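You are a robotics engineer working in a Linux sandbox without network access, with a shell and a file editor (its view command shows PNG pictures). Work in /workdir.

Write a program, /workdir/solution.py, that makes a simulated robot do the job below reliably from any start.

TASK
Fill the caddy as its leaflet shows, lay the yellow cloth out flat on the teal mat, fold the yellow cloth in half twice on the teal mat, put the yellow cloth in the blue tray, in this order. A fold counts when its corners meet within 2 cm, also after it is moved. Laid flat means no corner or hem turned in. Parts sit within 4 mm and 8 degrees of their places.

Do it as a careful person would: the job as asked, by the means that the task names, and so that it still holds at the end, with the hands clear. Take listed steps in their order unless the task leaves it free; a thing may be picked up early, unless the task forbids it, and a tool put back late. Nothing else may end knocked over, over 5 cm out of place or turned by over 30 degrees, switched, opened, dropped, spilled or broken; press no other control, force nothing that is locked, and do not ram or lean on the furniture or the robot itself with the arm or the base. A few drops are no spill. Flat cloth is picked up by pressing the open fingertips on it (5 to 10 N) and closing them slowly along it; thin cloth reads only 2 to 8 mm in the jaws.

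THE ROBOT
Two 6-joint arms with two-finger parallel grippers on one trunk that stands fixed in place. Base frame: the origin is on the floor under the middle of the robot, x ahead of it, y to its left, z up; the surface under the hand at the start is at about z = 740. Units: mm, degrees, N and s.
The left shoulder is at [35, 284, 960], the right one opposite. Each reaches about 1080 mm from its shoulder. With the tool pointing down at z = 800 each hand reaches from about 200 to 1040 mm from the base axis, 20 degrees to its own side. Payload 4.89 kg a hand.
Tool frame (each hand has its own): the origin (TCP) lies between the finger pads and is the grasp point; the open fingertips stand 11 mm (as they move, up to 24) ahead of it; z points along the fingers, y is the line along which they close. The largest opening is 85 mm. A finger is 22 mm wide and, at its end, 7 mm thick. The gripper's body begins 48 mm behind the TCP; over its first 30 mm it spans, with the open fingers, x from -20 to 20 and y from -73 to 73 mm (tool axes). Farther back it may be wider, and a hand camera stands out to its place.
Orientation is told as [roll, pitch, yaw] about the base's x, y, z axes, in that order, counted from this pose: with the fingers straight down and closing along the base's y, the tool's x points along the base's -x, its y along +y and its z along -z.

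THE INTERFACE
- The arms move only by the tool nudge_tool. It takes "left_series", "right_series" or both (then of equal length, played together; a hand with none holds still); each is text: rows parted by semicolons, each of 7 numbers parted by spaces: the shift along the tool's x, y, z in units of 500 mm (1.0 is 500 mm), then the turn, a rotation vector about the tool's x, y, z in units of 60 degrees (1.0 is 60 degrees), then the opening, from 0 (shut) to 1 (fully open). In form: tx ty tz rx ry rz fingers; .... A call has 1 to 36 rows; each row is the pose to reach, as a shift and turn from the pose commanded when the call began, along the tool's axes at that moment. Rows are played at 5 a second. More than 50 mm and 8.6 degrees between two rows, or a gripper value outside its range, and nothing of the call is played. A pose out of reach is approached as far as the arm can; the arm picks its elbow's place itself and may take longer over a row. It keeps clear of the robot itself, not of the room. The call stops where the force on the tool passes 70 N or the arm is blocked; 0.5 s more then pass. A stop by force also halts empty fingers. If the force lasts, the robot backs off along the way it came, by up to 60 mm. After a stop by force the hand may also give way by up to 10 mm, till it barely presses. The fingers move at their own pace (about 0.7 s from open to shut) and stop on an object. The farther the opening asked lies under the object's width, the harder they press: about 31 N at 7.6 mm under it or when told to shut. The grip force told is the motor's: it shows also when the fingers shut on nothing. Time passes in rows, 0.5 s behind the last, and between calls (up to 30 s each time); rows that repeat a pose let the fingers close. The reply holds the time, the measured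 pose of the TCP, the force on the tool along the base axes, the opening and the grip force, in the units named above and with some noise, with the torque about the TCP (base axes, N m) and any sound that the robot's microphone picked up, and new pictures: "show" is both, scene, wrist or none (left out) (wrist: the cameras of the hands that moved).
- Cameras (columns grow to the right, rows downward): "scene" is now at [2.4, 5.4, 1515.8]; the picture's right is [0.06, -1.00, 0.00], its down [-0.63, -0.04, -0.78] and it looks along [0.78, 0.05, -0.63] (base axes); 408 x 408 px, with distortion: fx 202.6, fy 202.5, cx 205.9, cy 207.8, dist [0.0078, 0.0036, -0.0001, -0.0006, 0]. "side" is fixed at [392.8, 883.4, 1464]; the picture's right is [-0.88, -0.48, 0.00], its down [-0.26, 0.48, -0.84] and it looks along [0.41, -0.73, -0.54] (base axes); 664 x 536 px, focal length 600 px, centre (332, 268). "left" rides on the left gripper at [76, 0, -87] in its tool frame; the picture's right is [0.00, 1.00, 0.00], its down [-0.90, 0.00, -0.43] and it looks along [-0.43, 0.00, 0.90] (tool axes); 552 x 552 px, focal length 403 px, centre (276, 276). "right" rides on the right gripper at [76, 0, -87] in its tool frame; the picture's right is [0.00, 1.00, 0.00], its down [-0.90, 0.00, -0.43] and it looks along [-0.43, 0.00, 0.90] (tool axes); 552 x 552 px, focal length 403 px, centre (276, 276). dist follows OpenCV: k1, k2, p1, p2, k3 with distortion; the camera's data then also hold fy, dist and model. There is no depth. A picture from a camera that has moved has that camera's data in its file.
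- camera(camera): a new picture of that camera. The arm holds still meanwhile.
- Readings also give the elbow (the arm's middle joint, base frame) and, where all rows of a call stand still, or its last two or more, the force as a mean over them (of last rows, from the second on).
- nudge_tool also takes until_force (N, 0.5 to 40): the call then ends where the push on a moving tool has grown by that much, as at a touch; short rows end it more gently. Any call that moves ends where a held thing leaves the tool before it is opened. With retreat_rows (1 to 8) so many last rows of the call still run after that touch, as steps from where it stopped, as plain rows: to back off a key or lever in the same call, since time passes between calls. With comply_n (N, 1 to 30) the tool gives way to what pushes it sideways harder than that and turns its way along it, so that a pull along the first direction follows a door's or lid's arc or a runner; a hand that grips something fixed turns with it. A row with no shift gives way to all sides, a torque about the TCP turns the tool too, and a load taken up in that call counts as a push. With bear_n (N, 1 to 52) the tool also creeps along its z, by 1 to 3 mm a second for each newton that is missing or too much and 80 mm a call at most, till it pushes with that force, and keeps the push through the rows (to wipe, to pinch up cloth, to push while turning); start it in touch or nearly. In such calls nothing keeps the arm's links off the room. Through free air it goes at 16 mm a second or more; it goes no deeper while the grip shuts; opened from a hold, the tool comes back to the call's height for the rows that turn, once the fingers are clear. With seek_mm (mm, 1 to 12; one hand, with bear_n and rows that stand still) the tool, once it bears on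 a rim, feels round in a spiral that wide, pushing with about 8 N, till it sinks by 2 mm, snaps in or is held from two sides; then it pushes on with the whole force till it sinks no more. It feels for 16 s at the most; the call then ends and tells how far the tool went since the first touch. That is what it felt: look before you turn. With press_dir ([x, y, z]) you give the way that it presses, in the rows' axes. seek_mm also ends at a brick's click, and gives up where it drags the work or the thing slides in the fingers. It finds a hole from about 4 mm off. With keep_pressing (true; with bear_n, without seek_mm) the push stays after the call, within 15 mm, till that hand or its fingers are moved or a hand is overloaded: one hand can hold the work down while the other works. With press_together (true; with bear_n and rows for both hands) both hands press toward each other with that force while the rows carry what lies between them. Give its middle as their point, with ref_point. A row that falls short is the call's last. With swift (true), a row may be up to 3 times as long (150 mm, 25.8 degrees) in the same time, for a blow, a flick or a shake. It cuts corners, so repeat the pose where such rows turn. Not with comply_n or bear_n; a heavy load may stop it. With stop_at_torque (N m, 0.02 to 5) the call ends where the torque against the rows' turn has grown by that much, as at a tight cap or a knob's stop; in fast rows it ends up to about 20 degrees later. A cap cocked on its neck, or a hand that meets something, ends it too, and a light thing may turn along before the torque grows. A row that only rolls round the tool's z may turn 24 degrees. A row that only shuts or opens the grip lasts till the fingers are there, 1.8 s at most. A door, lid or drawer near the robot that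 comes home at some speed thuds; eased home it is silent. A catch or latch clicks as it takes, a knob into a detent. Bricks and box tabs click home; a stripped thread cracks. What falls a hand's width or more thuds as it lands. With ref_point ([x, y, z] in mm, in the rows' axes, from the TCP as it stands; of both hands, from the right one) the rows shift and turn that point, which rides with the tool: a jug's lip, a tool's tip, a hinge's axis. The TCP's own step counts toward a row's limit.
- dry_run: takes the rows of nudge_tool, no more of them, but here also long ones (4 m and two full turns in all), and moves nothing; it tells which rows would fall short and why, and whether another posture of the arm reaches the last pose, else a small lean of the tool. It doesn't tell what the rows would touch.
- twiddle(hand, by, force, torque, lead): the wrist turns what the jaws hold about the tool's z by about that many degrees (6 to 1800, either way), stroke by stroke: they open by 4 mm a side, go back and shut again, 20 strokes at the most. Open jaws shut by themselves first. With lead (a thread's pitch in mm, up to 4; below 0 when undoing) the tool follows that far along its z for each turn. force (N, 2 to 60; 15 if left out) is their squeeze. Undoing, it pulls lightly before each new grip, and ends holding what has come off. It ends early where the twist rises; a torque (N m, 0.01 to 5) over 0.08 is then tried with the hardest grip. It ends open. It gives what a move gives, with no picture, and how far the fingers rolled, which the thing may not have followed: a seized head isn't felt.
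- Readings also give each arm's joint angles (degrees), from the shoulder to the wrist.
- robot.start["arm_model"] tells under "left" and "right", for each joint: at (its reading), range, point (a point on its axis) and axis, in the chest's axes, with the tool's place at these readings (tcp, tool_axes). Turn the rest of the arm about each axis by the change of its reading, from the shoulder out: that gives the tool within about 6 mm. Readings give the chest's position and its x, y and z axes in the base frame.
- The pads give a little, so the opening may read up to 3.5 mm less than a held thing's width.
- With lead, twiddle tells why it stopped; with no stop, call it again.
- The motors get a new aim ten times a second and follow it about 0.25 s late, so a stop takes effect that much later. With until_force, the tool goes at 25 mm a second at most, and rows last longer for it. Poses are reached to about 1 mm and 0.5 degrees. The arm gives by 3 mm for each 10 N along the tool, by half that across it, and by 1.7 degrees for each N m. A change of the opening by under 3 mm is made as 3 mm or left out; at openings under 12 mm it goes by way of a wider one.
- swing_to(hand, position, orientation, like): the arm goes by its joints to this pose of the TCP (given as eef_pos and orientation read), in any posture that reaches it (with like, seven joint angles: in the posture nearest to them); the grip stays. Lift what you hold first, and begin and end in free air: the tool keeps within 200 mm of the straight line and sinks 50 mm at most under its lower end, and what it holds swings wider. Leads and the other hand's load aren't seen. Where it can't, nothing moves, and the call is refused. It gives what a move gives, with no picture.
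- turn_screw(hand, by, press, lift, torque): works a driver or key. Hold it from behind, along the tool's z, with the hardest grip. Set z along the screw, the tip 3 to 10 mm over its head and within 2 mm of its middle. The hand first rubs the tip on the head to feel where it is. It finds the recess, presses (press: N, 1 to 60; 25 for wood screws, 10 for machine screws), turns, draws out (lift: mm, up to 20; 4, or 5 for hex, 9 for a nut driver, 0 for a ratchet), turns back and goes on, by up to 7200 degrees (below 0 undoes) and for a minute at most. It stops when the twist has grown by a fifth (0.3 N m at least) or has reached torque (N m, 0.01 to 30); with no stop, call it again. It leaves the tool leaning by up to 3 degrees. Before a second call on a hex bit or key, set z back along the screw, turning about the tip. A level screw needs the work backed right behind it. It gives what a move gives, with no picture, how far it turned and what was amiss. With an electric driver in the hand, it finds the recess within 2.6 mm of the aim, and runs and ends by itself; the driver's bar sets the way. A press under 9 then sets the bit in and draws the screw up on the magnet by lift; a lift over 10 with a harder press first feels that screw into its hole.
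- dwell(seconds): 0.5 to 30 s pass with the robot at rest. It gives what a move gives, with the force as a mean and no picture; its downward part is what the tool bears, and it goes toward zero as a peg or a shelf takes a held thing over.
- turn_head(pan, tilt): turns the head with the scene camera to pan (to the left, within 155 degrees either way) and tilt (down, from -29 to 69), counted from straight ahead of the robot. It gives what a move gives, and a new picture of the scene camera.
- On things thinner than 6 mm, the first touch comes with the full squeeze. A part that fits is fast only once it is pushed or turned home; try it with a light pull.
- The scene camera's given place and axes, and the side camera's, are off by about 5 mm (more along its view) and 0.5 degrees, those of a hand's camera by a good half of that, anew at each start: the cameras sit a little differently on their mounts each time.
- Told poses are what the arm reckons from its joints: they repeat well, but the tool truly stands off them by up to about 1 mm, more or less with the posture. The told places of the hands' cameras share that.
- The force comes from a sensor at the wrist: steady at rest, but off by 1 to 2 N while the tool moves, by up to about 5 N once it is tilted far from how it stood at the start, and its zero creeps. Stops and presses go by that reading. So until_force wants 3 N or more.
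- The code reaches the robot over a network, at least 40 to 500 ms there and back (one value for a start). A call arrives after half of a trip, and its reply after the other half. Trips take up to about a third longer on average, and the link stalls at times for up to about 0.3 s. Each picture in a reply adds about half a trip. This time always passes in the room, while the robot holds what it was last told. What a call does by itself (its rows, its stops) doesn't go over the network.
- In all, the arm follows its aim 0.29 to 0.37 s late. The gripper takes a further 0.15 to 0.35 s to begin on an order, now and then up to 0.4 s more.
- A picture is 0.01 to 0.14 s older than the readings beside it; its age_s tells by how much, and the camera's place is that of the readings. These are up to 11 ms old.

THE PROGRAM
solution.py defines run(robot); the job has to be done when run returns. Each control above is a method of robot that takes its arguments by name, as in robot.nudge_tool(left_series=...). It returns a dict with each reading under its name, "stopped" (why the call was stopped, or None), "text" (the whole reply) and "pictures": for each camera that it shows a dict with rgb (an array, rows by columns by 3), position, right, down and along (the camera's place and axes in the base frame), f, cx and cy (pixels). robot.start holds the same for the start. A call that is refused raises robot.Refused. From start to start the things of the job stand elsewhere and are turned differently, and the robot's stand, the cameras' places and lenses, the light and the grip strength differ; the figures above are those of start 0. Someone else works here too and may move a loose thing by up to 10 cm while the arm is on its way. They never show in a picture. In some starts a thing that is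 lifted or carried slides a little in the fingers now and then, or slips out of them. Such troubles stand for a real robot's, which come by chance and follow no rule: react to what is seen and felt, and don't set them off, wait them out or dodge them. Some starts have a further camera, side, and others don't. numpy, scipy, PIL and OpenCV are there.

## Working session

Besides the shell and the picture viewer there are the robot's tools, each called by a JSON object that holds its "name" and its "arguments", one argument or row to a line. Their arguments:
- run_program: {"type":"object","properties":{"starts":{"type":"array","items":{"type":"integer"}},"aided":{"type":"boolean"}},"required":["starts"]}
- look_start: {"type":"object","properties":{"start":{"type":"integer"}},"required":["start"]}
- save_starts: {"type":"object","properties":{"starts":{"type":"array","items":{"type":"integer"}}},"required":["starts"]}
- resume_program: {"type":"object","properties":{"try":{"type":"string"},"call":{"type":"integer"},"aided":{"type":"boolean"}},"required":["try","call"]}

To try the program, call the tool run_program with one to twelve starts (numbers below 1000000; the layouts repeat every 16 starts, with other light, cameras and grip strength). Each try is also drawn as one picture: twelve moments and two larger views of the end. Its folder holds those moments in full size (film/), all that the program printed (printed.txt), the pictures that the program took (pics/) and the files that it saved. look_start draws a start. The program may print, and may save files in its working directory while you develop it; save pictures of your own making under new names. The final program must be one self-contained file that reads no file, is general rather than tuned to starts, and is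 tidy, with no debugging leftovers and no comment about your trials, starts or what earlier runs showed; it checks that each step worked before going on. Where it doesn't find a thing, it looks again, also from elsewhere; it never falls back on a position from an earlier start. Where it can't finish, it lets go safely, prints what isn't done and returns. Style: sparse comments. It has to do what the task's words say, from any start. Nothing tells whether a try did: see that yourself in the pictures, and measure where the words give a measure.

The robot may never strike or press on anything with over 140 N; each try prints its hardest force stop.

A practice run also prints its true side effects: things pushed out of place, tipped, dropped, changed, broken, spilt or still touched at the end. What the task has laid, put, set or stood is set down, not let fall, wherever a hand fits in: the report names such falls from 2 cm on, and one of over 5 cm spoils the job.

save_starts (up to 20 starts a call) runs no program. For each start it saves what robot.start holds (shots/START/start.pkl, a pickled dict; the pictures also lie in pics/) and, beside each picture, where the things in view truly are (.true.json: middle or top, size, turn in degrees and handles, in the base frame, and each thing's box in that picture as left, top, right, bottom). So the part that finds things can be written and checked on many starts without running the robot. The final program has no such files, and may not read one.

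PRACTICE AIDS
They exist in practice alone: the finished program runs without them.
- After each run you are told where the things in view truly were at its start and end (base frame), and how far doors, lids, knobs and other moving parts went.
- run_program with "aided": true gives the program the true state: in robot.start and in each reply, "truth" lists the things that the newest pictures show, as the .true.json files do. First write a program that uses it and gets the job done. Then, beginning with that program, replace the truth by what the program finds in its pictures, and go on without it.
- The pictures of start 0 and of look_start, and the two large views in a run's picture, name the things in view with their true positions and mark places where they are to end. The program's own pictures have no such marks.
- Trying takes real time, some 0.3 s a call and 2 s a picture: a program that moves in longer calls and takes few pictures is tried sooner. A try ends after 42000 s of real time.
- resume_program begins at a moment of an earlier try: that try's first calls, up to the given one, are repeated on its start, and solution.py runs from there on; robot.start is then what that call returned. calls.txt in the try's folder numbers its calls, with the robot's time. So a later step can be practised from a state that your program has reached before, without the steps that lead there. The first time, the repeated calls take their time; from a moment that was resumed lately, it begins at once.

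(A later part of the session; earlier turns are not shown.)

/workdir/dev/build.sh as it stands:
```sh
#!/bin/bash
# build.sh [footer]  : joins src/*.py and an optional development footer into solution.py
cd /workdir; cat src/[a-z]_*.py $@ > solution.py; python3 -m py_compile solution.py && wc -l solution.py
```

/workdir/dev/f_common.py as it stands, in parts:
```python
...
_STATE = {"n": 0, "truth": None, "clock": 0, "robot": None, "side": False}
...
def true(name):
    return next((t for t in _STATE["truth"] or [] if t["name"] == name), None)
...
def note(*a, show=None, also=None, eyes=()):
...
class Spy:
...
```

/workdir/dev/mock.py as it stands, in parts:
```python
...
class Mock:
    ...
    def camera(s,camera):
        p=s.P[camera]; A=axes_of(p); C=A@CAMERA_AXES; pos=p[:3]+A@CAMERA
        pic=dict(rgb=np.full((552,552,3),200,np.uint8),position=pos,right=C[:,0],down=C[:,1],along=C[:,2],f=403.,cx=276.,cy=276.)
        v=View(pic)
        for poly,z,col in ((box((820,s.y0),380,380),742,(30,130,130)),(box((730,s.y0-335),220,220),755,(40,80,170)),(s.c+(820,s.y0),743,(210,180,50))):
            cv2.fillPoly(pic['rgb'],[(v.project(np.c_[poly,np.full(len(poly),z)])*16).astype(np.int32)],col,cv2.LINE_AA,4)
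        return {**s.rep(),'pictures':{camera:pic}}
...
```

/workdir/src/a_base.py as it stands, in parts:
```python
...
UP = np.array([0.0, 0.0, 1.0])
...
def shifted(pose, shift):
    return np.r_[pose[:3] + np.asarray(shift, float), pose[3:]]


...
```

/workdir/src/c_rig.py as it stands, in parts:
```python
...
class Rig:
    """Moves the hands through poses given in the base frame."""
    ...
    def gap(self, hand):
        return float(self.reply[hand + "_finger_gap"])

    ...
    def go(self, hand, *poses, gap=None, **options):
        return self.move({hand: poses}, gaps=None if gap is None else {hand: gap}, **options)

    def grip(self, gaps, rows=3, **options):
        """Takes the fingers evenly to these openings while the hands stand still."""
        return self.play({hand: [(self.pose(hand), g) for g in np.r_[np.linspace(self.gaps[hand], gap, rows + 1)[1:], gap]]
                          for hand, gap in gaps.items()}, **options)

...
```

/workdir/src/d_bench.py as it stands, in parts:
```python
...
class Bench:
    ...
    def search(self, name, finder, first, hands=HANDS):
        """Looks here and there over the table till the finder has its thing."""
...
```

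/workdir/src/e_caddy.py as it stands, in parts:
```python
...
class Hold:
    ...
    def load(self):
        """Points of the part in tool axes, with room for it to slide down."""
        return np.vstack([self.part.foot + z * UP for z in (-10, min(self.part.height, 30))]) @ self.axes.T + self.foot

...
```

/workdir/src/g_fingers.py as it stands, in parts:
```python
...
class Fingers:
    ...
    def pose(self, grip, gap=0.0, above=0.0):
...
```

```bash
cd /workdir && python3 - <<'E'
import re,glob,collections
G=collections.defaultdict(list)
for d in sorted(glob.glob('/workdir/runs/04[127]_start*')+glob.glob('/workdir/runs/03[459]_start*')):
    p=None
    for l in open(d+'/log.txt'):
        m=re.search(r'bring (\w+ \w+) ',l)
        if m:p=m[1]
        m=re.search(r'\] gripped ([\d.]+) ([\d.]+) (\w+)',l)
        if m: G[p].append((float(m[1]),float(m[2]),m[3]!='None'))
import numpy as np
for k,v in G.items():
    v=np.array(v); print(k,len(v),'gap',np.percentile(v[:,0],[5,50,95]).round(1),'force',np.percentile(v[:,1],[5,50,95]).round(1),'stops',v[:,2].sum())
E
cat > dev/f_z.py <<'E'
def run(robot):
    try:
        robot.start.setdefault("pictures", {})
        s = _pk.load(open("/workdir/runs/047_start33/state.pkl", "rb"))
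        spy = Spy(robot); spy.start = {**robot.start, **s["start"], "pictures": {}}
        rig = Rig(spy); _STATE.update(aided=True); rig.gaps["left"] = 74.0
        def see(tag):
            p = spy.camera(camera="left")["pictures"]["left"]["rgb"]; cv2.imwrite(f"q_{_STATE['n']:03d}.jpg", np.asarray(p)[..., ::-1])
            t = true("pink silicone cup"); note(tag, rig.gap("left"), rig.reply["left_gripper_force"], rig.pose("left")[:3], t and (t["centre"], t["tilt"]), rig.reply["stopped"])
        see("open")
        for g in GAPS:
            rig.grip({"left": g}, rows=3); see(f"grip {g}")
        rig.go("left", shifted(rig.pose("left"), 26 * UP), step=10); see("lift")
        rig.go("left", shifted(rig.pose("left"), (0, 0, 20)), shifted(rig.pose("left"), (130, 290, 20)), step=24); see("carry")
        rig.go("left", shifted(rig.pose("left"), (-130, -290, 0)), step=24); see("back")
    except Exception:
        note(_tb.format_exc())
    print(_re.sub(r" \d+s \d+r", "", open("log.txt").read()))
GAPS = (48, 45, 42, 39)
E
dev/build.sh dev/f_common.py dev/f_z.py
```

```text
purple mould 93 gap [45.5 45.9 46.4] force [12.  19.5 25.5] stops 0.0
white pot 69 gap [41.6 42.  42.2] force [16.8 19.  25. ] stops 0.0
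pink pot 69 gap [41.5 42.  42.2] force [16.8 18.5 24.7] stops 0.0
white cup 75 gap [48.7 49.3 50. ] force [ 2.2  3.1 10.3] stops 7.0
pink cup 76 gap [48.  49.5 50. ] force [2.3 3.3 6.5] stops 7.0
white rod 67 gap [8.7 8.8 9. ] force [14.  23.7 33.6] stops 0.0
pink rod 67 gap [8.7 8.8 9. ] force [12.8 23.6 33.2] stops 0.0
2050 solution.py
```

{"name": "resume_program", "arguments": {
  "try": "047_start37",
  "call": 83,
  "aided": true
}}

```text
start 37: the program ran to its end; ended at 190 s after 15 calls; force stops 0; side effects: pour cup pink is still touched; picture: runs/048_start37/film.png
truly, at the start (base frame, mm): pouring caddy middle [894.0, 521.0, 762.0], turned 104.0 degrees; three-well mould middle [755.0, 160.0, 750.0], turned -10.0 degrees; pink silicone cup middle [707.0, 57.0, 773.0], turned -32.0 degrees; pink mica pot middle [969.0, 168.0, 762.0], turned 134.0 degrees; pink stirring rod middle [652.0, 350.0, 800.0], turned -8.0 degrees; white silicone cup middle [799.0, -57.0, 773.0], turned -155.0 degrees; white mica pot middle [705.0, 236.0, 762.0], turned 54.0 degrees; white stirring rod middle [660.0, 406.0, 800.0], turned -8.0 degrees; yellow cloth middle [975.0, -199.0, 758.0], its own corners [[913.0, -185.0, 741.0], [937.0, -309.0, 741.0], [969.0, -299.0, 741.0], [1067.0, -85.0, 741.0]], 31% lying open; teal mat top [820.0, 100.0, 742.0], turned -90.0 degrees; pour tray top [730.0, -235.0, 744.0], turned -90.0 degrees; rod block middle [656.0, 378.0, 757.0], turned -98.0 degrees; blue tray middle [730.0, -235.0, 751.0], turned -90.0 degrees
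truly, at the end (base frame, mm): pouring caddy middle [894.0, 521.0, 762.0], turned 104.0 degrees; three-well mould middle [940.0, 533.0, 760.0], turned 103.0 degrees; pink silicone cup middle [707.0, 56.0, 818.0], turned -26.0 degrees; pink mica pot middle [961.0, 450.0, 772.0], turned 108.0 degrees; pink stirring rod middle [652.0, 350.0, 800.0], turned -8.0 degrees; white silicone cup middle [834.0, 586.0, 783.0], turned -80.0 degrees; white mica pot middle [918.0, 616.0, 772.0], turned 128.0 degrees; white stirring rod middle [660.0, 406.0, 800.0], turned -8.0 degrees; yellow cloth middle [975.0, -199.0, 758.0], its own corners [[913.0, -185.0, 741.0], [937.0, -309.0, 741.0], [969.0, -299.0, 741.0], [1067.0, -85.0, 741.0]], 31% lying open; teal mat top [820.0, 100.0, 742.0], turned -90.0 degrees; pour tray top [730.0, -235.0, 744.0], turned -90.0 degrees; blue tray middle [730.0, -235.0, 751.0], turned -90.0 degrees; rod block middle [656.0, 378.0, 757.0], turned -98.0 degrees
[1] open 74.4 0.1 [707 56.3 801.4] [707.0, 57.0, 773.0], 0) None | 
[3] grip 48 48.4 8.4 [707.2 56.2 801.3] [707.0, 56.0, 773.0], 0) stopped in row 4 (left hand): the held thing left the tool; the commanded pose is now the measured one | 
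[5] grip 45 46.5 4.7 [707.6 56.1 802.4] [707.0, 56.0, 773.0], 0) stopped in row 4 (left hand): the held thing left the tool; the commanded pose is now the measured one | 
[7] grip 42 44.0 8.1 [707.6 56.1 802.8] [707.0, 56.0, 773.0], 0) None | 
[9] grip 39 41.9 12.0 [707.4 55.9 803.1] [707.0, 56.0, 773.0], 0) None | 
[11] lift 41.9 11.2 [707.2 56.3 828.2] [706.0, 56.0, 798.0], 0) None | 
[13] carry 41.5 10.6 [837.7 346.4 847.7] [837.0, 346.0, 818.0], 1) None | 
[15] back 41.5 11.0 [707.7 56.2 847.5] [707.0, 56.0, 818.0], 1) None |
```

```bash
cd /workdir && wc -l src/*.py && cat src/e_caddy.py
```

```text
   134 src/a_base.py
   312 src/b_view.py
   131 src/c_rig.py
   211 src/d_bench.py
   411 src/e_caddy.py
   110 src/f_outline.py
   205 src/g_fingers.py
   415 src/h_cloth.py
    19 src/i_run.py
  1948 total

# ---------------------------------------------------------------- filling the caddy

class Part:
    """A part of the set: how it looks, how it is held and where it belongs in the caddy."""

    # width in the jaws, squeeze, height of the hold, how far ahead of the TCP the hold lies, height, radius
    SIZES = {"mould": (46.0, 5.0, 11.5, 17.0, 16.0, 25.0), "pot": (41.5, 5.0, 32.0, 7.0, 41.0, 21.0),
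             "cup": (55.0, 7.0, 52.0, 7.0, 62.0, 28.0), "rod": (9.0, 7.0, 92.0, 10.0, 110.0, 5.0)}

    def __init__(self, kind, colour):
        self.kind, self.colour, self.name = kind, colour, f"{colour} {kind}"
        self.width, self.squeeze, self.hold, self.ahead, self.height, self.radius = self.SIZES[kind]
        self.opening, self.lift = self.width + 19, 58 if kind == "rod" else 26
        self.likeness = {"white cup": 0.55, "pink cup": 0.72}.get(self.name, 0.7)
        self.where, self.seated = None, False
        if kind == "mould":
            self.shape, self.seat, self.rim = MOULD, at(MOULD_SEAT, CADDY_FLOOR), 6.0
            self.columns = np.array([(x, 0, self.height, self.radius) for x in (-28, 0, 28)])
            self.foot = oblong(102, 47, 0, 24)
        else:
            x, y, _, _, top = RINGS[kind]
            self.shape = None if kind == "rod" else {"pot": pot_shape, "cup": cup_shape}[kind](colour)
            self.seat, self.rim = np.array([SIDES[colour] * x, y, CADDY_FLOOR]), min(top - CADDY_FLOOR, 30)
            self.columns = np.array([(0, 0, self.height, self.radius)])
            self.foot = circle(self.radius, 0, 14)

    def way_round(self, view, where):
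        return by_wells(view, where)[1] if self.kind == "mould" else where

    def grasp(self, where, yaw, lean):
        axes = axes_of(pose_of((0, 0, 0), yaw, lean))
        hold = self.hold + (11 * abs(np.sin(np.radians(lean))) if self.kind == "mould" else 0)
        return pose_of(where[:3] + hold * UP - self.ahead * axes[:, 2], yaw, lean)


class Hold:
    """How a part sits in a hand."""

    def __init__(self, rig, hand, part, where):
        self.rig, self.hand, self.part, self.lean = rig, hand, part, rig.pose(hand)[4]
        self.take(where)
        self.foot[1] = 0.0

    def take(self, where):
        pose = self.rig.pose(self.hand)
        self.foot = (where[:3] - pose[:3]) @ axes_of(pose)
        self.axes = axes_of(pose).T @ tilt_of(where) @ spin(where[3])

    def where(self):
        pose = self.rig.pose(self.hand)
        axes = axes_of(pose) @ self.axes
        tilt = np.degrees(np.cross(UP, axes[:, 2]))
        return np.r_[pose[:3] + axes_of(pose) @ self.foot, heading(axes[:, 0]), tilt[:2]]

    def pose_for(self, goal, yaw):
        """The tool pose that stands the part upright at the goal."""
        axes = spin(goal[3] if self.part.kind == "mould" else yaw) @ self.axes.T
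        return pose_with(goal[:3] - axes @ self.foot, axes)

    def load(self):
        """Points of the part in tool axes, with room for it to slide down."""
        return np.vstack([self.part.foot + z * UP for z in (-10, min(self.part.height, 30))]) @ self.axes.T + self.foot

    def lost(self):
        return self.rig.reply[self.hand + "_gripper_force"] < 0.8

    def measure(self, view, touched=False):
        """Finds where the part has slid to in the fingers. After a touch it has stood on the rim or in the seat."""
        part, expected, yaw = self.part, self.where(), self.rig.pose(self.hand)[3]
        shape = held_shape(part.kind, self.rig.gap(self.hand))
        ahead, aside = (np.r_[toward(yaw + a), 0, 0, 0, 0] for a in (0, 90))
        swing = np.roll(aside, 4) - np.radians(part.hold) * ahead
        sway = np.roll(ahead, 4) + np.radians(part.hold) * aside
        twist = [YAW] * (part.kind == "mould")
        enough = 0.6 if twist else 0.85
        where = shape.fit([view], expected, [X, Y] + twist, (7, 4, 2))
        best = (shape.support(view, where)[0] * (norm(where[:2] - expected[:2]) < 2), where)
        free = [(0.1 if touched else 8) * Z, (5 if twist else 1) * ahead, 0.7 * aside,
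                (2 if touched else 0.7) * swing, 2 * sway]
        starts = itertools.product((0, part.rim) if touched else (0, 6, 12, 18), (0, 4, -4, 9, -9), (0, 4, -4))
        for drop, a, b in sorted(starts, key=lambda s: min(s[0], 18) / 3 + abs(s[1]) + abs(s[2])):
            if best[0] < enough:
                where = shape.fit([view], expected - drop * Z + a * swing + b * sway, free + twist, (12, 7, 4, 2), firm=2.0)
                best = max(best, (shape.support(view, where)[0] - 0.01 * (abs(a) + abs(b)), where), key=lambda pair: pair[0])
        note("hold", round(best[0], 2), np.r_[own_axes(best[1], expected), (best[1] - expected)[2:]])
        if best[0] > enough - 0.15:
            self.take(best[1])


class Filler:
    """Puts the parts into the caddy in the leaflet's order."""

    LEANS = (0, 9, -9, 17, -17, 25, -25, 33, -33)

    def __init__(self, bench):
        self.bench, self.rig = bench, bench.rig

    def run(self, views):
        bench = self.bench
        bench.park("right")
        for part in bench.parts:
            if part.kind != "rod":
                part.where = self.spot(part, views, bench.mat[:2], 300)
        self.find_block()
        for part in bench.parts:
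            if part.where is None:
                self.find(part)
        for part in bench.parts:
            for _ in range(7):
                if not part.seated:
                    self.bring(part)
            if not part.seated:
                raise Trouble(f"the {part.name} is not in its place")

    def seat_of(self, part):
        caddy = self.bench.caddy
        where = placed(part.seat, caddy)
        return stand(where, where[2], caddy[3])

    # -- seeing the parts

    def spot(self, part, views, xy, span):
        """Where the pictures show this loose part, or None."""
        bench = self.bench

        def allowed(ground):
            free = (np.abs(own_axes(ground, bench.caddy)) > (120, 90)).any(-1)
            free |= np.linalg.norm(ground - part.where[:2], axis=-1) < 20 if part.where is not None else False
            return free & (np.abs(own_axes(ground, bench.mat)[..., 0]) < MAT_SIDE / 2 + 45)

        for view in views:
            where = bench.spot(part.shape, view, xy, span, part.likeness, 0.55, allowed, bench.ground(xy))
            if where is not None:
                where = stand(where, bench.ground(where), where[3])
                return part.way_round(view, part.shape.fit([view], where, reaches=(5, 3, 2)))
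        return None

    def spot_on_caddy(self, part):
        """Where a part has come down on the caddy, perhaps aslant on a ring, or None."""
        bench, shape = self.bench, part.shape
        bench.park("right")
        views = [bench.look("left", part.where[:2], 270, roll) for roll in (0, -100)]
        best = (0.6, None)
        for rise in (CADDY_FLOOR, 18, 24):
            for where, score in shape.candidates(views, at(part.where, bench.table + rise), 110, count=2):
                if score > part.likeness:
                    where = shape.fit(views, where, shape.free + [Z, TILT_X, TILT_Y], (12, 7, 4, 2), firm=0.3)
                    best = max(best, (min(shape.support(view, where)[0] for view in views), where), key=lambda pair: pair[0])
        note("astray", best)
        if best[1] is None or best[1][2] < bench.table + CADDY_FLOOR / 2:
            return None
        return part.way_round(views[0], best[1])

    def spot_rods(self, view, xy, span):
        """Finds the block and which rod stands in which of its holes."""
        bench = self.bench
        block = bench.spot(BLOCK, view, xy, span, 0.7)
        if block is None:
            return None
        bench.block = block
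        holes = [stand(placed([x, 0, 0], block), bench.table + 5) for x in (-28, 28)]
        waiting = [part for part in bench.parts if part.kind == "rod" and not part.seated]
        for part in waiting:
            shares = [view.shows("pink" if part.colour == "pink" else "pale", placed(np.outer(range(33, 52, 2), UP), hole))
                      for hole in holes]
            k = int(np.argmax([share for share, _ in shares]))
            part.where = holes[k] if shares[k][0] > 0.6 else None
        return block

    def find_block(self):
        bench = self.bench
        first = bench.on_mat(-150, 310)[:2] if bench.block is None else bench.block[:2]
        bench.search("rod block", lambda view, xy: self.spot_rods(view, xy, 200), first)

    def find(self, part):
        bench = self.bench
        if part.kind == "rod":
            self.find_block()
            if part.where is None:
                raise Trouble(f"the {part.name} is not in its block")
        else:
            first = bench.mat[:2] if part.where is None else part.where[:2]
            by_caddy = part.where is not None and (np.abs(own_axes(first, bench.caddy)) < (170, 140)).all()
            where = self.spot_on_caddy(part) if by_caddy else None
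            if where is None:
                where = bench.search(part.name, lambda view, xy: self.spot(part, [view], xy, 220), first)
            part.where = where

    def refresh(self, view, xy):
        """Takes note of loose parts that this picture shows somewhere else."""
        for part in self.bench.parts:
            if part.kind != "rod" and not part.seated and part.where is not None and norm(part.where[:2] - xy) < 220:
                if part.where[2] > self.bench.ground(part.where) + 3:
                    where = part.shape.fit([view], part.where, reaches=(7, 4, 2))
                    where = where if part.shape.support(view, where)[0] > 0.55 else None
                else:
                    where = self.spot(part, [view], part.where[:2], 115)
                if where is not None:
                    part.where = where

    # -- planning

    def holds(self, hand, part, where, lean, rise, gap):
        """The yaws from which this hand can hold the part there, with a cost for each."""
        arm, found = self.rig.arms[hand], {}
        for yaw in (0, 180) if part.kind == "mould" else range(0, 360, 10):
            pose = part.grasp(where, where[3] + yaw, lean)
            if arm.reaches(pose, shifted(pose, rise * UP), backed(pose, 60)):
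                room = self.bench.clearance([pose, backed(pose, 25)], gap, part).min()
                if room > 3:
                    spare, roll = arm.solve(pose)
                    found[yaw] = abs(roll) / 60 + max(0, 16 - room) / 3 + max(0, 25 - spare) / 10
                    if part.kind == "rod" and where is not part.where:
                        # From this side the rod's foot is seen against the bare plate.
                        found[yaw] += max(0, abs(wrap(yaw - 270)) - 30) / 15
        return found

    def plan(self, hand, part, goals):
        """How this hand can take the part to one of the goals: the goal, the lean and both yaws."""
        best = (np.inf, None)
        for lean in self.LEANS:
            picks = self.holds(hand, part, part.where, lean, part.lift + 14, part.opening) if abs(lean) / 8 < best[0] else {}
            for goal in goals if picks else ():
                puts = self.holds(hand, part, goal, lean, part.rim + 24, part.width + 12)
                for a, b in itertools.product(picks, puts):
                    cost = picks[a] + puts[b] + abs(lean) / 8
                    if cost < best[0] and (a == b or part.kind != "mould"):
                        best = (cost, (goal, lean, part.where[3] + a, goal[3] + b))
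        return best[1]

    def halfway(self, part):
        """Free spots on the mat, nearest to the left arm first, to hand a part over at."""
        bench = self.bench
        columns = bench.columns(part)
        spots = [bench.on_mat(x, y, MAT_HEIGHT) for x in range(-130, 131, 20) for y in range(-130, 131, 20)]
        room = [min(45, (np.linalg.norm(columns[:, :2] - s[:2], axis=1) - columns[:, 3]).min() - part.foot[:, 0].max())
                for s in spots]
        base = self.rig.arms["left"].base[:2]
        order = sorted(range(len(spots)), key=lambda k: max(norm(spots[k][:2] - base), 820) - 4 * room[k])
        return [stand(spots[k], spots[k][2], yaw) for k in order[:6] for yaw in ((0, 90) if part.kind == "mould" else (0,))]

    # -- handling

    def bring(self, part):
        """One try at taking the part to its seat, or nearer to it."""
        bench = self.bench
        seat = self.seat_of(part)
        for hand, to_seat in (("left", True), ("right", True), ("right", False), ("left", False)):
            plan = self.plan(hand, part, [seat] if to_seat else self.halfway(part))
            if plan:
                break
        else:
            raise Trouble(f"the {part.name} is out of reach")
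        goal, lean, pick_yaw, put_yaw = plan
        note("bring", part.name, hand, to_seat, lean, round(pick_yaw), round(put_yaw), part.where[:4].round(1))
        bench.park(other(hand))
        hold = self.pick(hand, part, pick_yaw, lean)
        if hold is not None:
            self.put(hold, goal, put_yaw, to_seat)

    def pick(self, hand, part, yaw, lean):
        """Takes the part up; returns the hold, or None if it has to be planned anew."""
        bench, rig = self.bench, self.rig
        was = part.where
        bench.travel(hand, backed(part.grasp(was, yaw, lean), 60), WIDE, settle=2)
        view = rig.view(hand)
        if part.kind == "rod":
            seen = self.spot_rods(view, bench.block[:2], 115) is not None and part.where is not None
        else:
            self.refresh(view, was[:2])
            seen = part.where is not was
        if not seen:
            part.where = was
            self.find(part)
            return None
        if part.kind == "mould":
            yaw += wrap(part.where[3] - was[3])
        grasp = part.grasp(part.where, yaw, lean)
        note("seen", (part.where - was)[:4].round(1))
        if norm(part.where[:2] - was[:2]) > 12 or abs(wrap(yaw - rig.pose(hand)[3])) > 15 or \
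                bench.clearance([grasp], part.opening, part)[0] < 1:
            return None
        rig.go(hand, backed(grasp, 45), gap=part.opening, settle=2)
        if rig.go(hand, grasp, step=5, settle=1, until_force=6):
            note("stopped", rig.reply["stopped"])
            rig.go(hand, backed(grasp, 60))
            return None
        rig.grip({hand: part.width - part.squeeze}, rows=3)
        here = rig.pose(hand)
        note("gripped", rig.gap(hand), rig.reply[hand + "_gripper_force"], rig.reply["stopped"])
        where = part.where if part.kind == "mould" else stand(part.where, part.where[2], yaw)
        hold = bench.holds[hand] = Hold(rig, hand, part, where)
        rig.go(hand, shifted(here, part.lift * UP), step=10)
        note("lifted", rig.gap(hand), rig.reply[hand + "_gripper_force"], rig.reply["stopped"])
        return hold

    def let_go(self):
        """Sets a held part down on whatever is under it."""
        rig = self.rig
        while self.bench.holds:
            hand, hold = self.bench.holds.popitem()
            rig.go(hand, shifted(rig.pose(hand), (self.bench.table - hold.where()[2]) * UP), step=5, until_force=4)
            rig.grip({hand: hold.part.opening}, rows=1)
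            rig.go(hand, backed(rig.pose(hand), 70), step=15)

    def carry(self, hold, goal):
        """Takes the hand to the goal; tells whether the part is still in it."""
        for _ in range(4):
            if hold.lost() or not self.bench.travel(hold.hand, goal, step=24, settle=2):
                break
            note("stopped", self.rig.reply["stopped"])
        return not hold.lost()

    def put(self, hold, goal, yaw, to_seat):
        """Carries the held part to the goal and sets it down there, or on the mat if it will not go in."""
        bench, rig, hand, part = self.bench, self.rig, hold.hand, hold.part
        touches = 0
        for attempt in range(10):
            if to_seat and attempt >= (9 if part.kind == "rod" else 5):
                goal, yaw, to_seat = self.replan(hold)
            rim = part.rim if to_seat else 0.0
            aside = at(toward(yaw) * 12 * (part.kind == "rod"), rim + 24)
            if not self.carry(hold, shifted(hold.pose_for(goal, yaw), aside)):
                break
            view = rig.view(hand)
            note("carried", rig.gap(hand), rig.reply[hand + "_gripper_force"])
            hold.measure(view, touches > 0)
            if to_seat and not self.caddy_in(view, part, yaw):
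                note("CADDY MOVED")
                bench.find_caddy([hand])
                self.move_caddy(bench.caddy)
                goal, yaw, to_seat = self.replan(hold, self.seat_of(part))
                continue
            goal = self.seat_of(part) if to_seat else goal
            down = hold.pose_for(goal, yaw)
            left = self.lower(hold, down, rim)
            if hold.lost() or not to_seat or left < (rim - 10 if touches and part.kind == "rod" else min(6, rim / 2 + 1)):
                break
            hold.take(hold.where() - (left - rim) * Z)
            touches += 1
        del bench.holds[hand]
        if hold.lost():
            note("LOST", hold.where())
            part.where = stand(hold.where(), bench.ground(hold.where()))
            self.find(part)
            return
        rig.grip({hand: part.width + 12}, rows=1)
        rig.go(hand, backed(rig.pose(hand), 30), backed(rig.pose(hand), 65), step=15, settle=2)
        part.where = goal
        if to_seat:
            self.confirm(rig.view(hand), part)

    def replan(self, hold, seat=None):
        """Where the part can be set down as it is held: the goal, the yaw, and whether that is its seat."""
        part = hold.part
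        for goal in [seat] * (seat is not None) + (self.halfway(part) if part.kind != "rod" else []):
            yaws = self.holds(hold.hand, part, goal, hold.lean, part.rim + 24, part.width + 12)
            yaws = {goal[3] + yaw: cost for yaw, cost in yaws.items()
                    if abs(wrap(hold.pose_for(goal, goal[3] + yaw)[3] - goal[3] - yaw)) < 90}
            if yaws:
                return goal, min(yaws, key=yaws.get), goal is seat
        raise Trouble(f"there is no place to set the {part.name} down")

    def lower(self, hold, down, rim):
        """Lowers the part till it bears; returns how far it stopped short."""
        rig, hand = self.rig, hold.hand
        rod = hold.part.kind == "rod"
        rig.go(hand, shifted(down, (rim + 14) * UP), shifted(down, (rim + 6) * UP), step=10, settle=2)
        rig.go(hand, shifted(down, -14 * UP), step=3, until_force=7 if rod else 3)
        note("down", (rig.pose(hand) - down)[:3].round(1), rig.force(hand))
        if rod and rig.pose(hand)[2] - down[2] > rim - 5 and not hold.lost():
            rig.grip({hand: rig.gaps[hand]}, bear_n=7, seek_mm=3, press_dir=list(-UP @ axes_of(down)))
            note("seek", (rig.pose(hand) - down)[:3].round(1), rig.reply["stopped"])
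        return rig.pose(hand)[2] - down[2]

    def confirm(self, view, part):
        """Checks that the part sits in its seat; if not, finds where it is."""
        self.move_caddy(CADDY.fit([view], self.bench.caddy, reaches=(4, 2), firm=1.0))
        seat = self.seat_of(part)
        if part.kind == "rod":
            share = view.shows("pink" if part.colour == "pink" else "pale", placed(np.outer(range(45, 100, 3), UP), seat))[0]
            part.seated, where = share > 0.8, seat
            note("confirm", round(share, 2))
        else:
            if part.kind == "mould":
                match, where = by_wells(view, seat)
                seen = match > 0.3
            else:
                where = part.shape.fit([view], seat, reaches=(12, 7, 4, 2))
                seen = part.shape.support(view, where)[0] > 0.5
            part.seated = seen and norm(where[:2] - seat[:2]) < 3.2 and abs(wrap(where[3] - seat[3])) < 6
            note("confirm", seen, (where - seat)[:4])
        part.where = seat if part.seated else where

    def caddy_in(self, view, part, yaw):
        """Measures the caddy anew; tells whether the picture shows the part's seat where it should be."""
        caddy = CADDY.fit([view], self.bench.caddy, reaches=(9, 5, 3, 2))
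        seat = placed(part.seat, caddy)
        shape, where = (CADDY, caddy) if part.kind == "mould" else (ring_shape(part.kind), stand(seat, seat[2], yaw))
        note("caddy", (caddy - self.bench.caddy)[:4].round(2), np.round(shape.support(view, where), 2))
        if shape.support(view, where)[0] < 0.55:
            return False
        self.move_caddy(caddy)
        return True

    def move_caddy(self, caddy):
        self.bench.caddy = caddy
        for part in self.bench.parts:
            if part.seated:
                part.where = self.seat_of(part)
```

```bash
cd /workdir && cat src/c_rig.py && cat src/i_run.py && cat dev/f_z.py dev/f_all.py dev/build.sh
```

```text
# ---------------------------------------------------------------- arms

SHORT = "the arm falls short"


class Arm:
    """Closed-form reach of one arm, from the model that the robot gives."""

    def __init__(self, start, hand):
        model = start["arm_model"][hand]
        p = np.array(model["point"], float)
        across = np.array(model["axis"][1], float)
        self.base = p[0] + start["chest position"]
        self.length = sum(norm(v - across * (v @ across)) for v in (p[3] - p[1], p[4] - p[3]))
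        self.offset = float((p[5] - p[0]) @ across)
        self.wrist = abs(float((p[6] - p[5]) @ model["axis"][5]))
        self.tool = abs(float((model["tcp"] - p[5]) @ model["axis"][6]))

    def bearing(self, position):
        w = np.asarray(position[:2]) - self.base[:2]
        return heading(w) - np.degrees(np.arcsin(np.clip(self.offset / max(norm(w), 1.0), -1, 1)))

    def solve(self, pose):
        """The arm's spare length, and the wrist's roll, at this pose."""
        axes = axes_of(pose)
        centre = pose[:3] - self.tool * axes[:, 2]
        out = at(toward(self.bearing(centre)), 0.0)
        across = np.cross(UP, out)
        link = unit(np.cross(axes[:, 2], across))
        joint = centre - self.base - self.wrist * link
        roll = np.degrees(np.arctan2(np.cross(link, axes[:, 0]) @ axes[:, 2], -link @ axes[:, 0]))
        return self.length - np.hypot(joint @ out, joint[2]), roll

    def reaches(self, *poses, spare=6.0):
        return all(left >= spare and abs(roll) <= 166 for left, roll in map(self.solve, poses))

    def drawn_in(self, pose, by):
        return shifted(pose, at(-by * unit(pose[:2] - self.base[:2]), 0))

    def within(self, pose, spare):
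        """The pose, drawn toward the shoulder till the arm has this much length to spare."""
        while self.solve(pose)[0] < spare and norm(pose[:2] - self.base[:2]) > 400:
            pose = self.drawn_in(pose, max(1.0, spare - self.solve(pose)[0]))
        return pose

    def unwound(self, pose):
        """The same pose, its yaw counted so that going straight to it stays in the wrist's range."""
        bearing = self.bearing(pose[:3] - self.tool * axes_of(pose)[:, 2])
        roll = self.solve(pose)[1]
        return np.r_[pose[:3], bearing + roll + wrap(pose[3] - bearing - roll), pose[4:]]


class Rig:
    """Moves the hands through poses given in the base frame."""

    def __init__(self, robot):
        self.robot = robot
        self.reply = robot.start
        self.arms = {hand: Arm(robot.start, hand) for hand in HANDS}
        self.gaps = {hand: min(WIDE, self.gap(hand)) for hand in HANDS}
        self.mounts = {}
        self.gains = {name: white_gains(picture) for name, picture in robot.start["pictures"].items()}

    def pose(self, hand):
        roll, pitch, yaw = self.reply[hand + "_orientation"]
        return self.arms[hand].unwound(pose_of(self.reply[hand + "_eef_pos"], yaw, -pitch, roll))

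    def gap(self, hand):
        return float(self.reply[hand + "_finger_gap"])

    def force(self, hand):
        return np.array(self.reply[hand + "_wrist_force"], float)

    def play(self, rows, **options):
        """Plays rows of (pose, gap) for one hand or both; returns why the robot stopped, if it did."""
        total, done = len(next(iter(rows.values()))), 0
        while done < total:
            origin = {hand: self.pose(hand) for hand in rows}
            count = min(36, total - done)
            while count > 1 and any(norm(r[done + count - 1][0][3:] - origin[h][3:]) > 165 for h, r in rows.items()):
                count -= 1
            series = {}
            for hand, own in rows.items():
                axes = axes_of(origin[hand])
                lines = []
                for pose, gap in own[done:done + count]:
                    shift = axes.T @ (pose[:3] - origin[hand][:3]) / 500
                    rotation = Rotation.from_matrix(axes.T @ axes_of(pose)).as_rotvec(degrees=True) / 60
                    lines.append(" ".join(f"{v:.5f}" for v in (*shift, *rotation, np.clip(gap / WIDE, 0, 1))))
                    self.gaps[hand] = gap
                series[hand + "_series"] = ";".join(lines)
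            try:
                self.reply = self.robot.nudge_tool(**series, **options)
            except self.robot.Refused as refusal:
                return str(refusal)
            done += count
            if self.reply["stopped"]:
                return self.reply["stopped"]
            if "bear_n" not in options and any(norm(self.pose(h)[:3] - r[done - 1][0][:3]) > 14 for h, r in rows.items()):
                return SHORT
        return None

    def move(self, paths, step=36.0, gaps=None, settle=1, **options):
        """Moves through the poses of each hand's path, leg by leg, the hands keeping time."""
        here = {hand: self.pose(hand) for hand in paths}
        rows = {hand: [] for hand in paths}
        gaps = {**self.gaps, **(gaps or {})}
        for leg in zip(*paths.values()):
            goal = {hand: self.arms[hand].unwound(pose) for hand, pose in zip(paths, leg)}
            n = int(max(max(norm(goal[h][:3] - here[h][:3]) / step,
                            np.abs(goal[h][3:] - here[h][3:]).sum() / 7.5) for h in paths)) + 1
            for hand in paths:
                between = [self.arms[hand].within(p, 4) for p in np.linspace(here[hand], goal[hand], n + 1)[1:-1]]
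                rows[hand] += [(p, gaps[hand]) for p in between + [goal[hand]]]
            here = goal
        return self.play({hand: r + r[-1:] * settle for hand, r in rows.items()}, **options)

    def go(self, hand, *poses, gap=None, **options):
        return self.move({hand: poses}, gaps=None if gap is None else {hand: gap}, **options)

    def grip(self, gaps, rows=3, **options):
        """Takes the fingers evenly to these openings while the hands stand still."""
        return self.play({hand: [(self.pose(hand), g) for g in np.r_[np.linspace(self.gaps[hand], gap, rows + 1)[1:], gap]]
                          for hand, gap in gaps.items()}, **options)

    def view(self, camera, picture=None):
        picture = picture or self.robot.camera(camera=camera)["pictures"][camera]
        gains = self.gains[camera] if camera in self.gains else white_gains(picture)
        return View(picture, gains, self.mounts.get(camera), self.gap(camera) if camera in HANDS else None)



def run(robot):
    bench = Bench(robot)
    filler, cloth = Filler(bench), None
    try:
        filler.run(bench.survey())
        cloth = Cloth(bench)
        cloth.run()
    except Exception as trouble:
        missing = [f"the {part.name} is not in the caddy" for part in bench.parts if not part.seated]
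        print(f"Stopped: {trouble}. Not done:", "; ".join(missing + list(Cloth.STEPS[cloth.done if cloth else 0:])))
        with contextlib.suppress(Trouble):
            filler.let_go()
            if cloth:
                cloth.set_down()
    for hand in HANDS if bench.mat is not None else ():
        with contextlib.suppress(Trouble):
            bench.park(hand)
def run(robot):
    try:
        robot.start.setdefault("pictures", {})
        s = _pk.load(open("/workdir/runs/047_start33/state.pkl", "rb"))
        spy = Spy(robot); spy.start = {**robot.start, **s["start"], "pictures": {}}
        rig = Rig(spy); _STATE.update(aided=True); rig.gaps["left"] = 74.0
        def see(tag):
            p = spy.camera(camera="left")["pictures"]["left"]["rgb"]; cv2.imwrite(f"q_{_STATE['n']:03d}.jpg", np.asarray(p)[..., ::-1])
            t = true("pink silicone cup"); note(tag, rig.gap("left"), rig.reply["left_gripper_force"], rig.pose("left")[:3], t and (t["centre"], t["tilt"]), rig.reply["stopped"])
        see("open")
        for g in GAPS:
            rig.grip({"left": g}, rows=3); see(f"grip {g}")
        rig.go("left", shifted(rig.pose("left"), 26 * UP), step=10); see("lift")
        rig.go("left", shifted(rig.pose("left"), (0, 0, 20)), shifted(rig.pose("left"), (130, 290, 20)), step=24); see("carry")
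        rig.go("left", shifted(rig.pose("left"), (-130, -290, 0)), step=24); see("back")
    except Exception:
        note(_tb.format_exc())
    print(_re.sub(r" \d+s \d+r", "", open("log.txt").read()))
GAPS = (48, 45, 42, 39)
_run, _Bench, _fill, _let = run, Bench.__init__, Filler.run, Filler.let_go
def _filled(self, views):
    b = self.bench; note(b.rig.mounts, b.mat, b.caddy, b.tray, b.edge)
    _fill(self, views); save_state(b); note("FILLED")
def _let_go(self):
    note(_tb.format_exc()); _let(self)
Filler.run, Filler.let_go = _filled, _let_go
def run(robot):
    _STATE["cap"] = CAP
    try:
        _run(Spy(robot)); note("DONE")
    except Late:
        note("LATE")
    except Exception:
        note(_tb.format_exc()); print(_tb.format_exc()[-200:])
CAP = 30000
#!/bin/bash
# build.sh [footer]  : joins src/*.py and an optional development footer into solution.py
cd /workdir; cat src/[a-z]_*.py $@ > solution.py; python3 -m py_compile solution.py && wc -l solution.py
```

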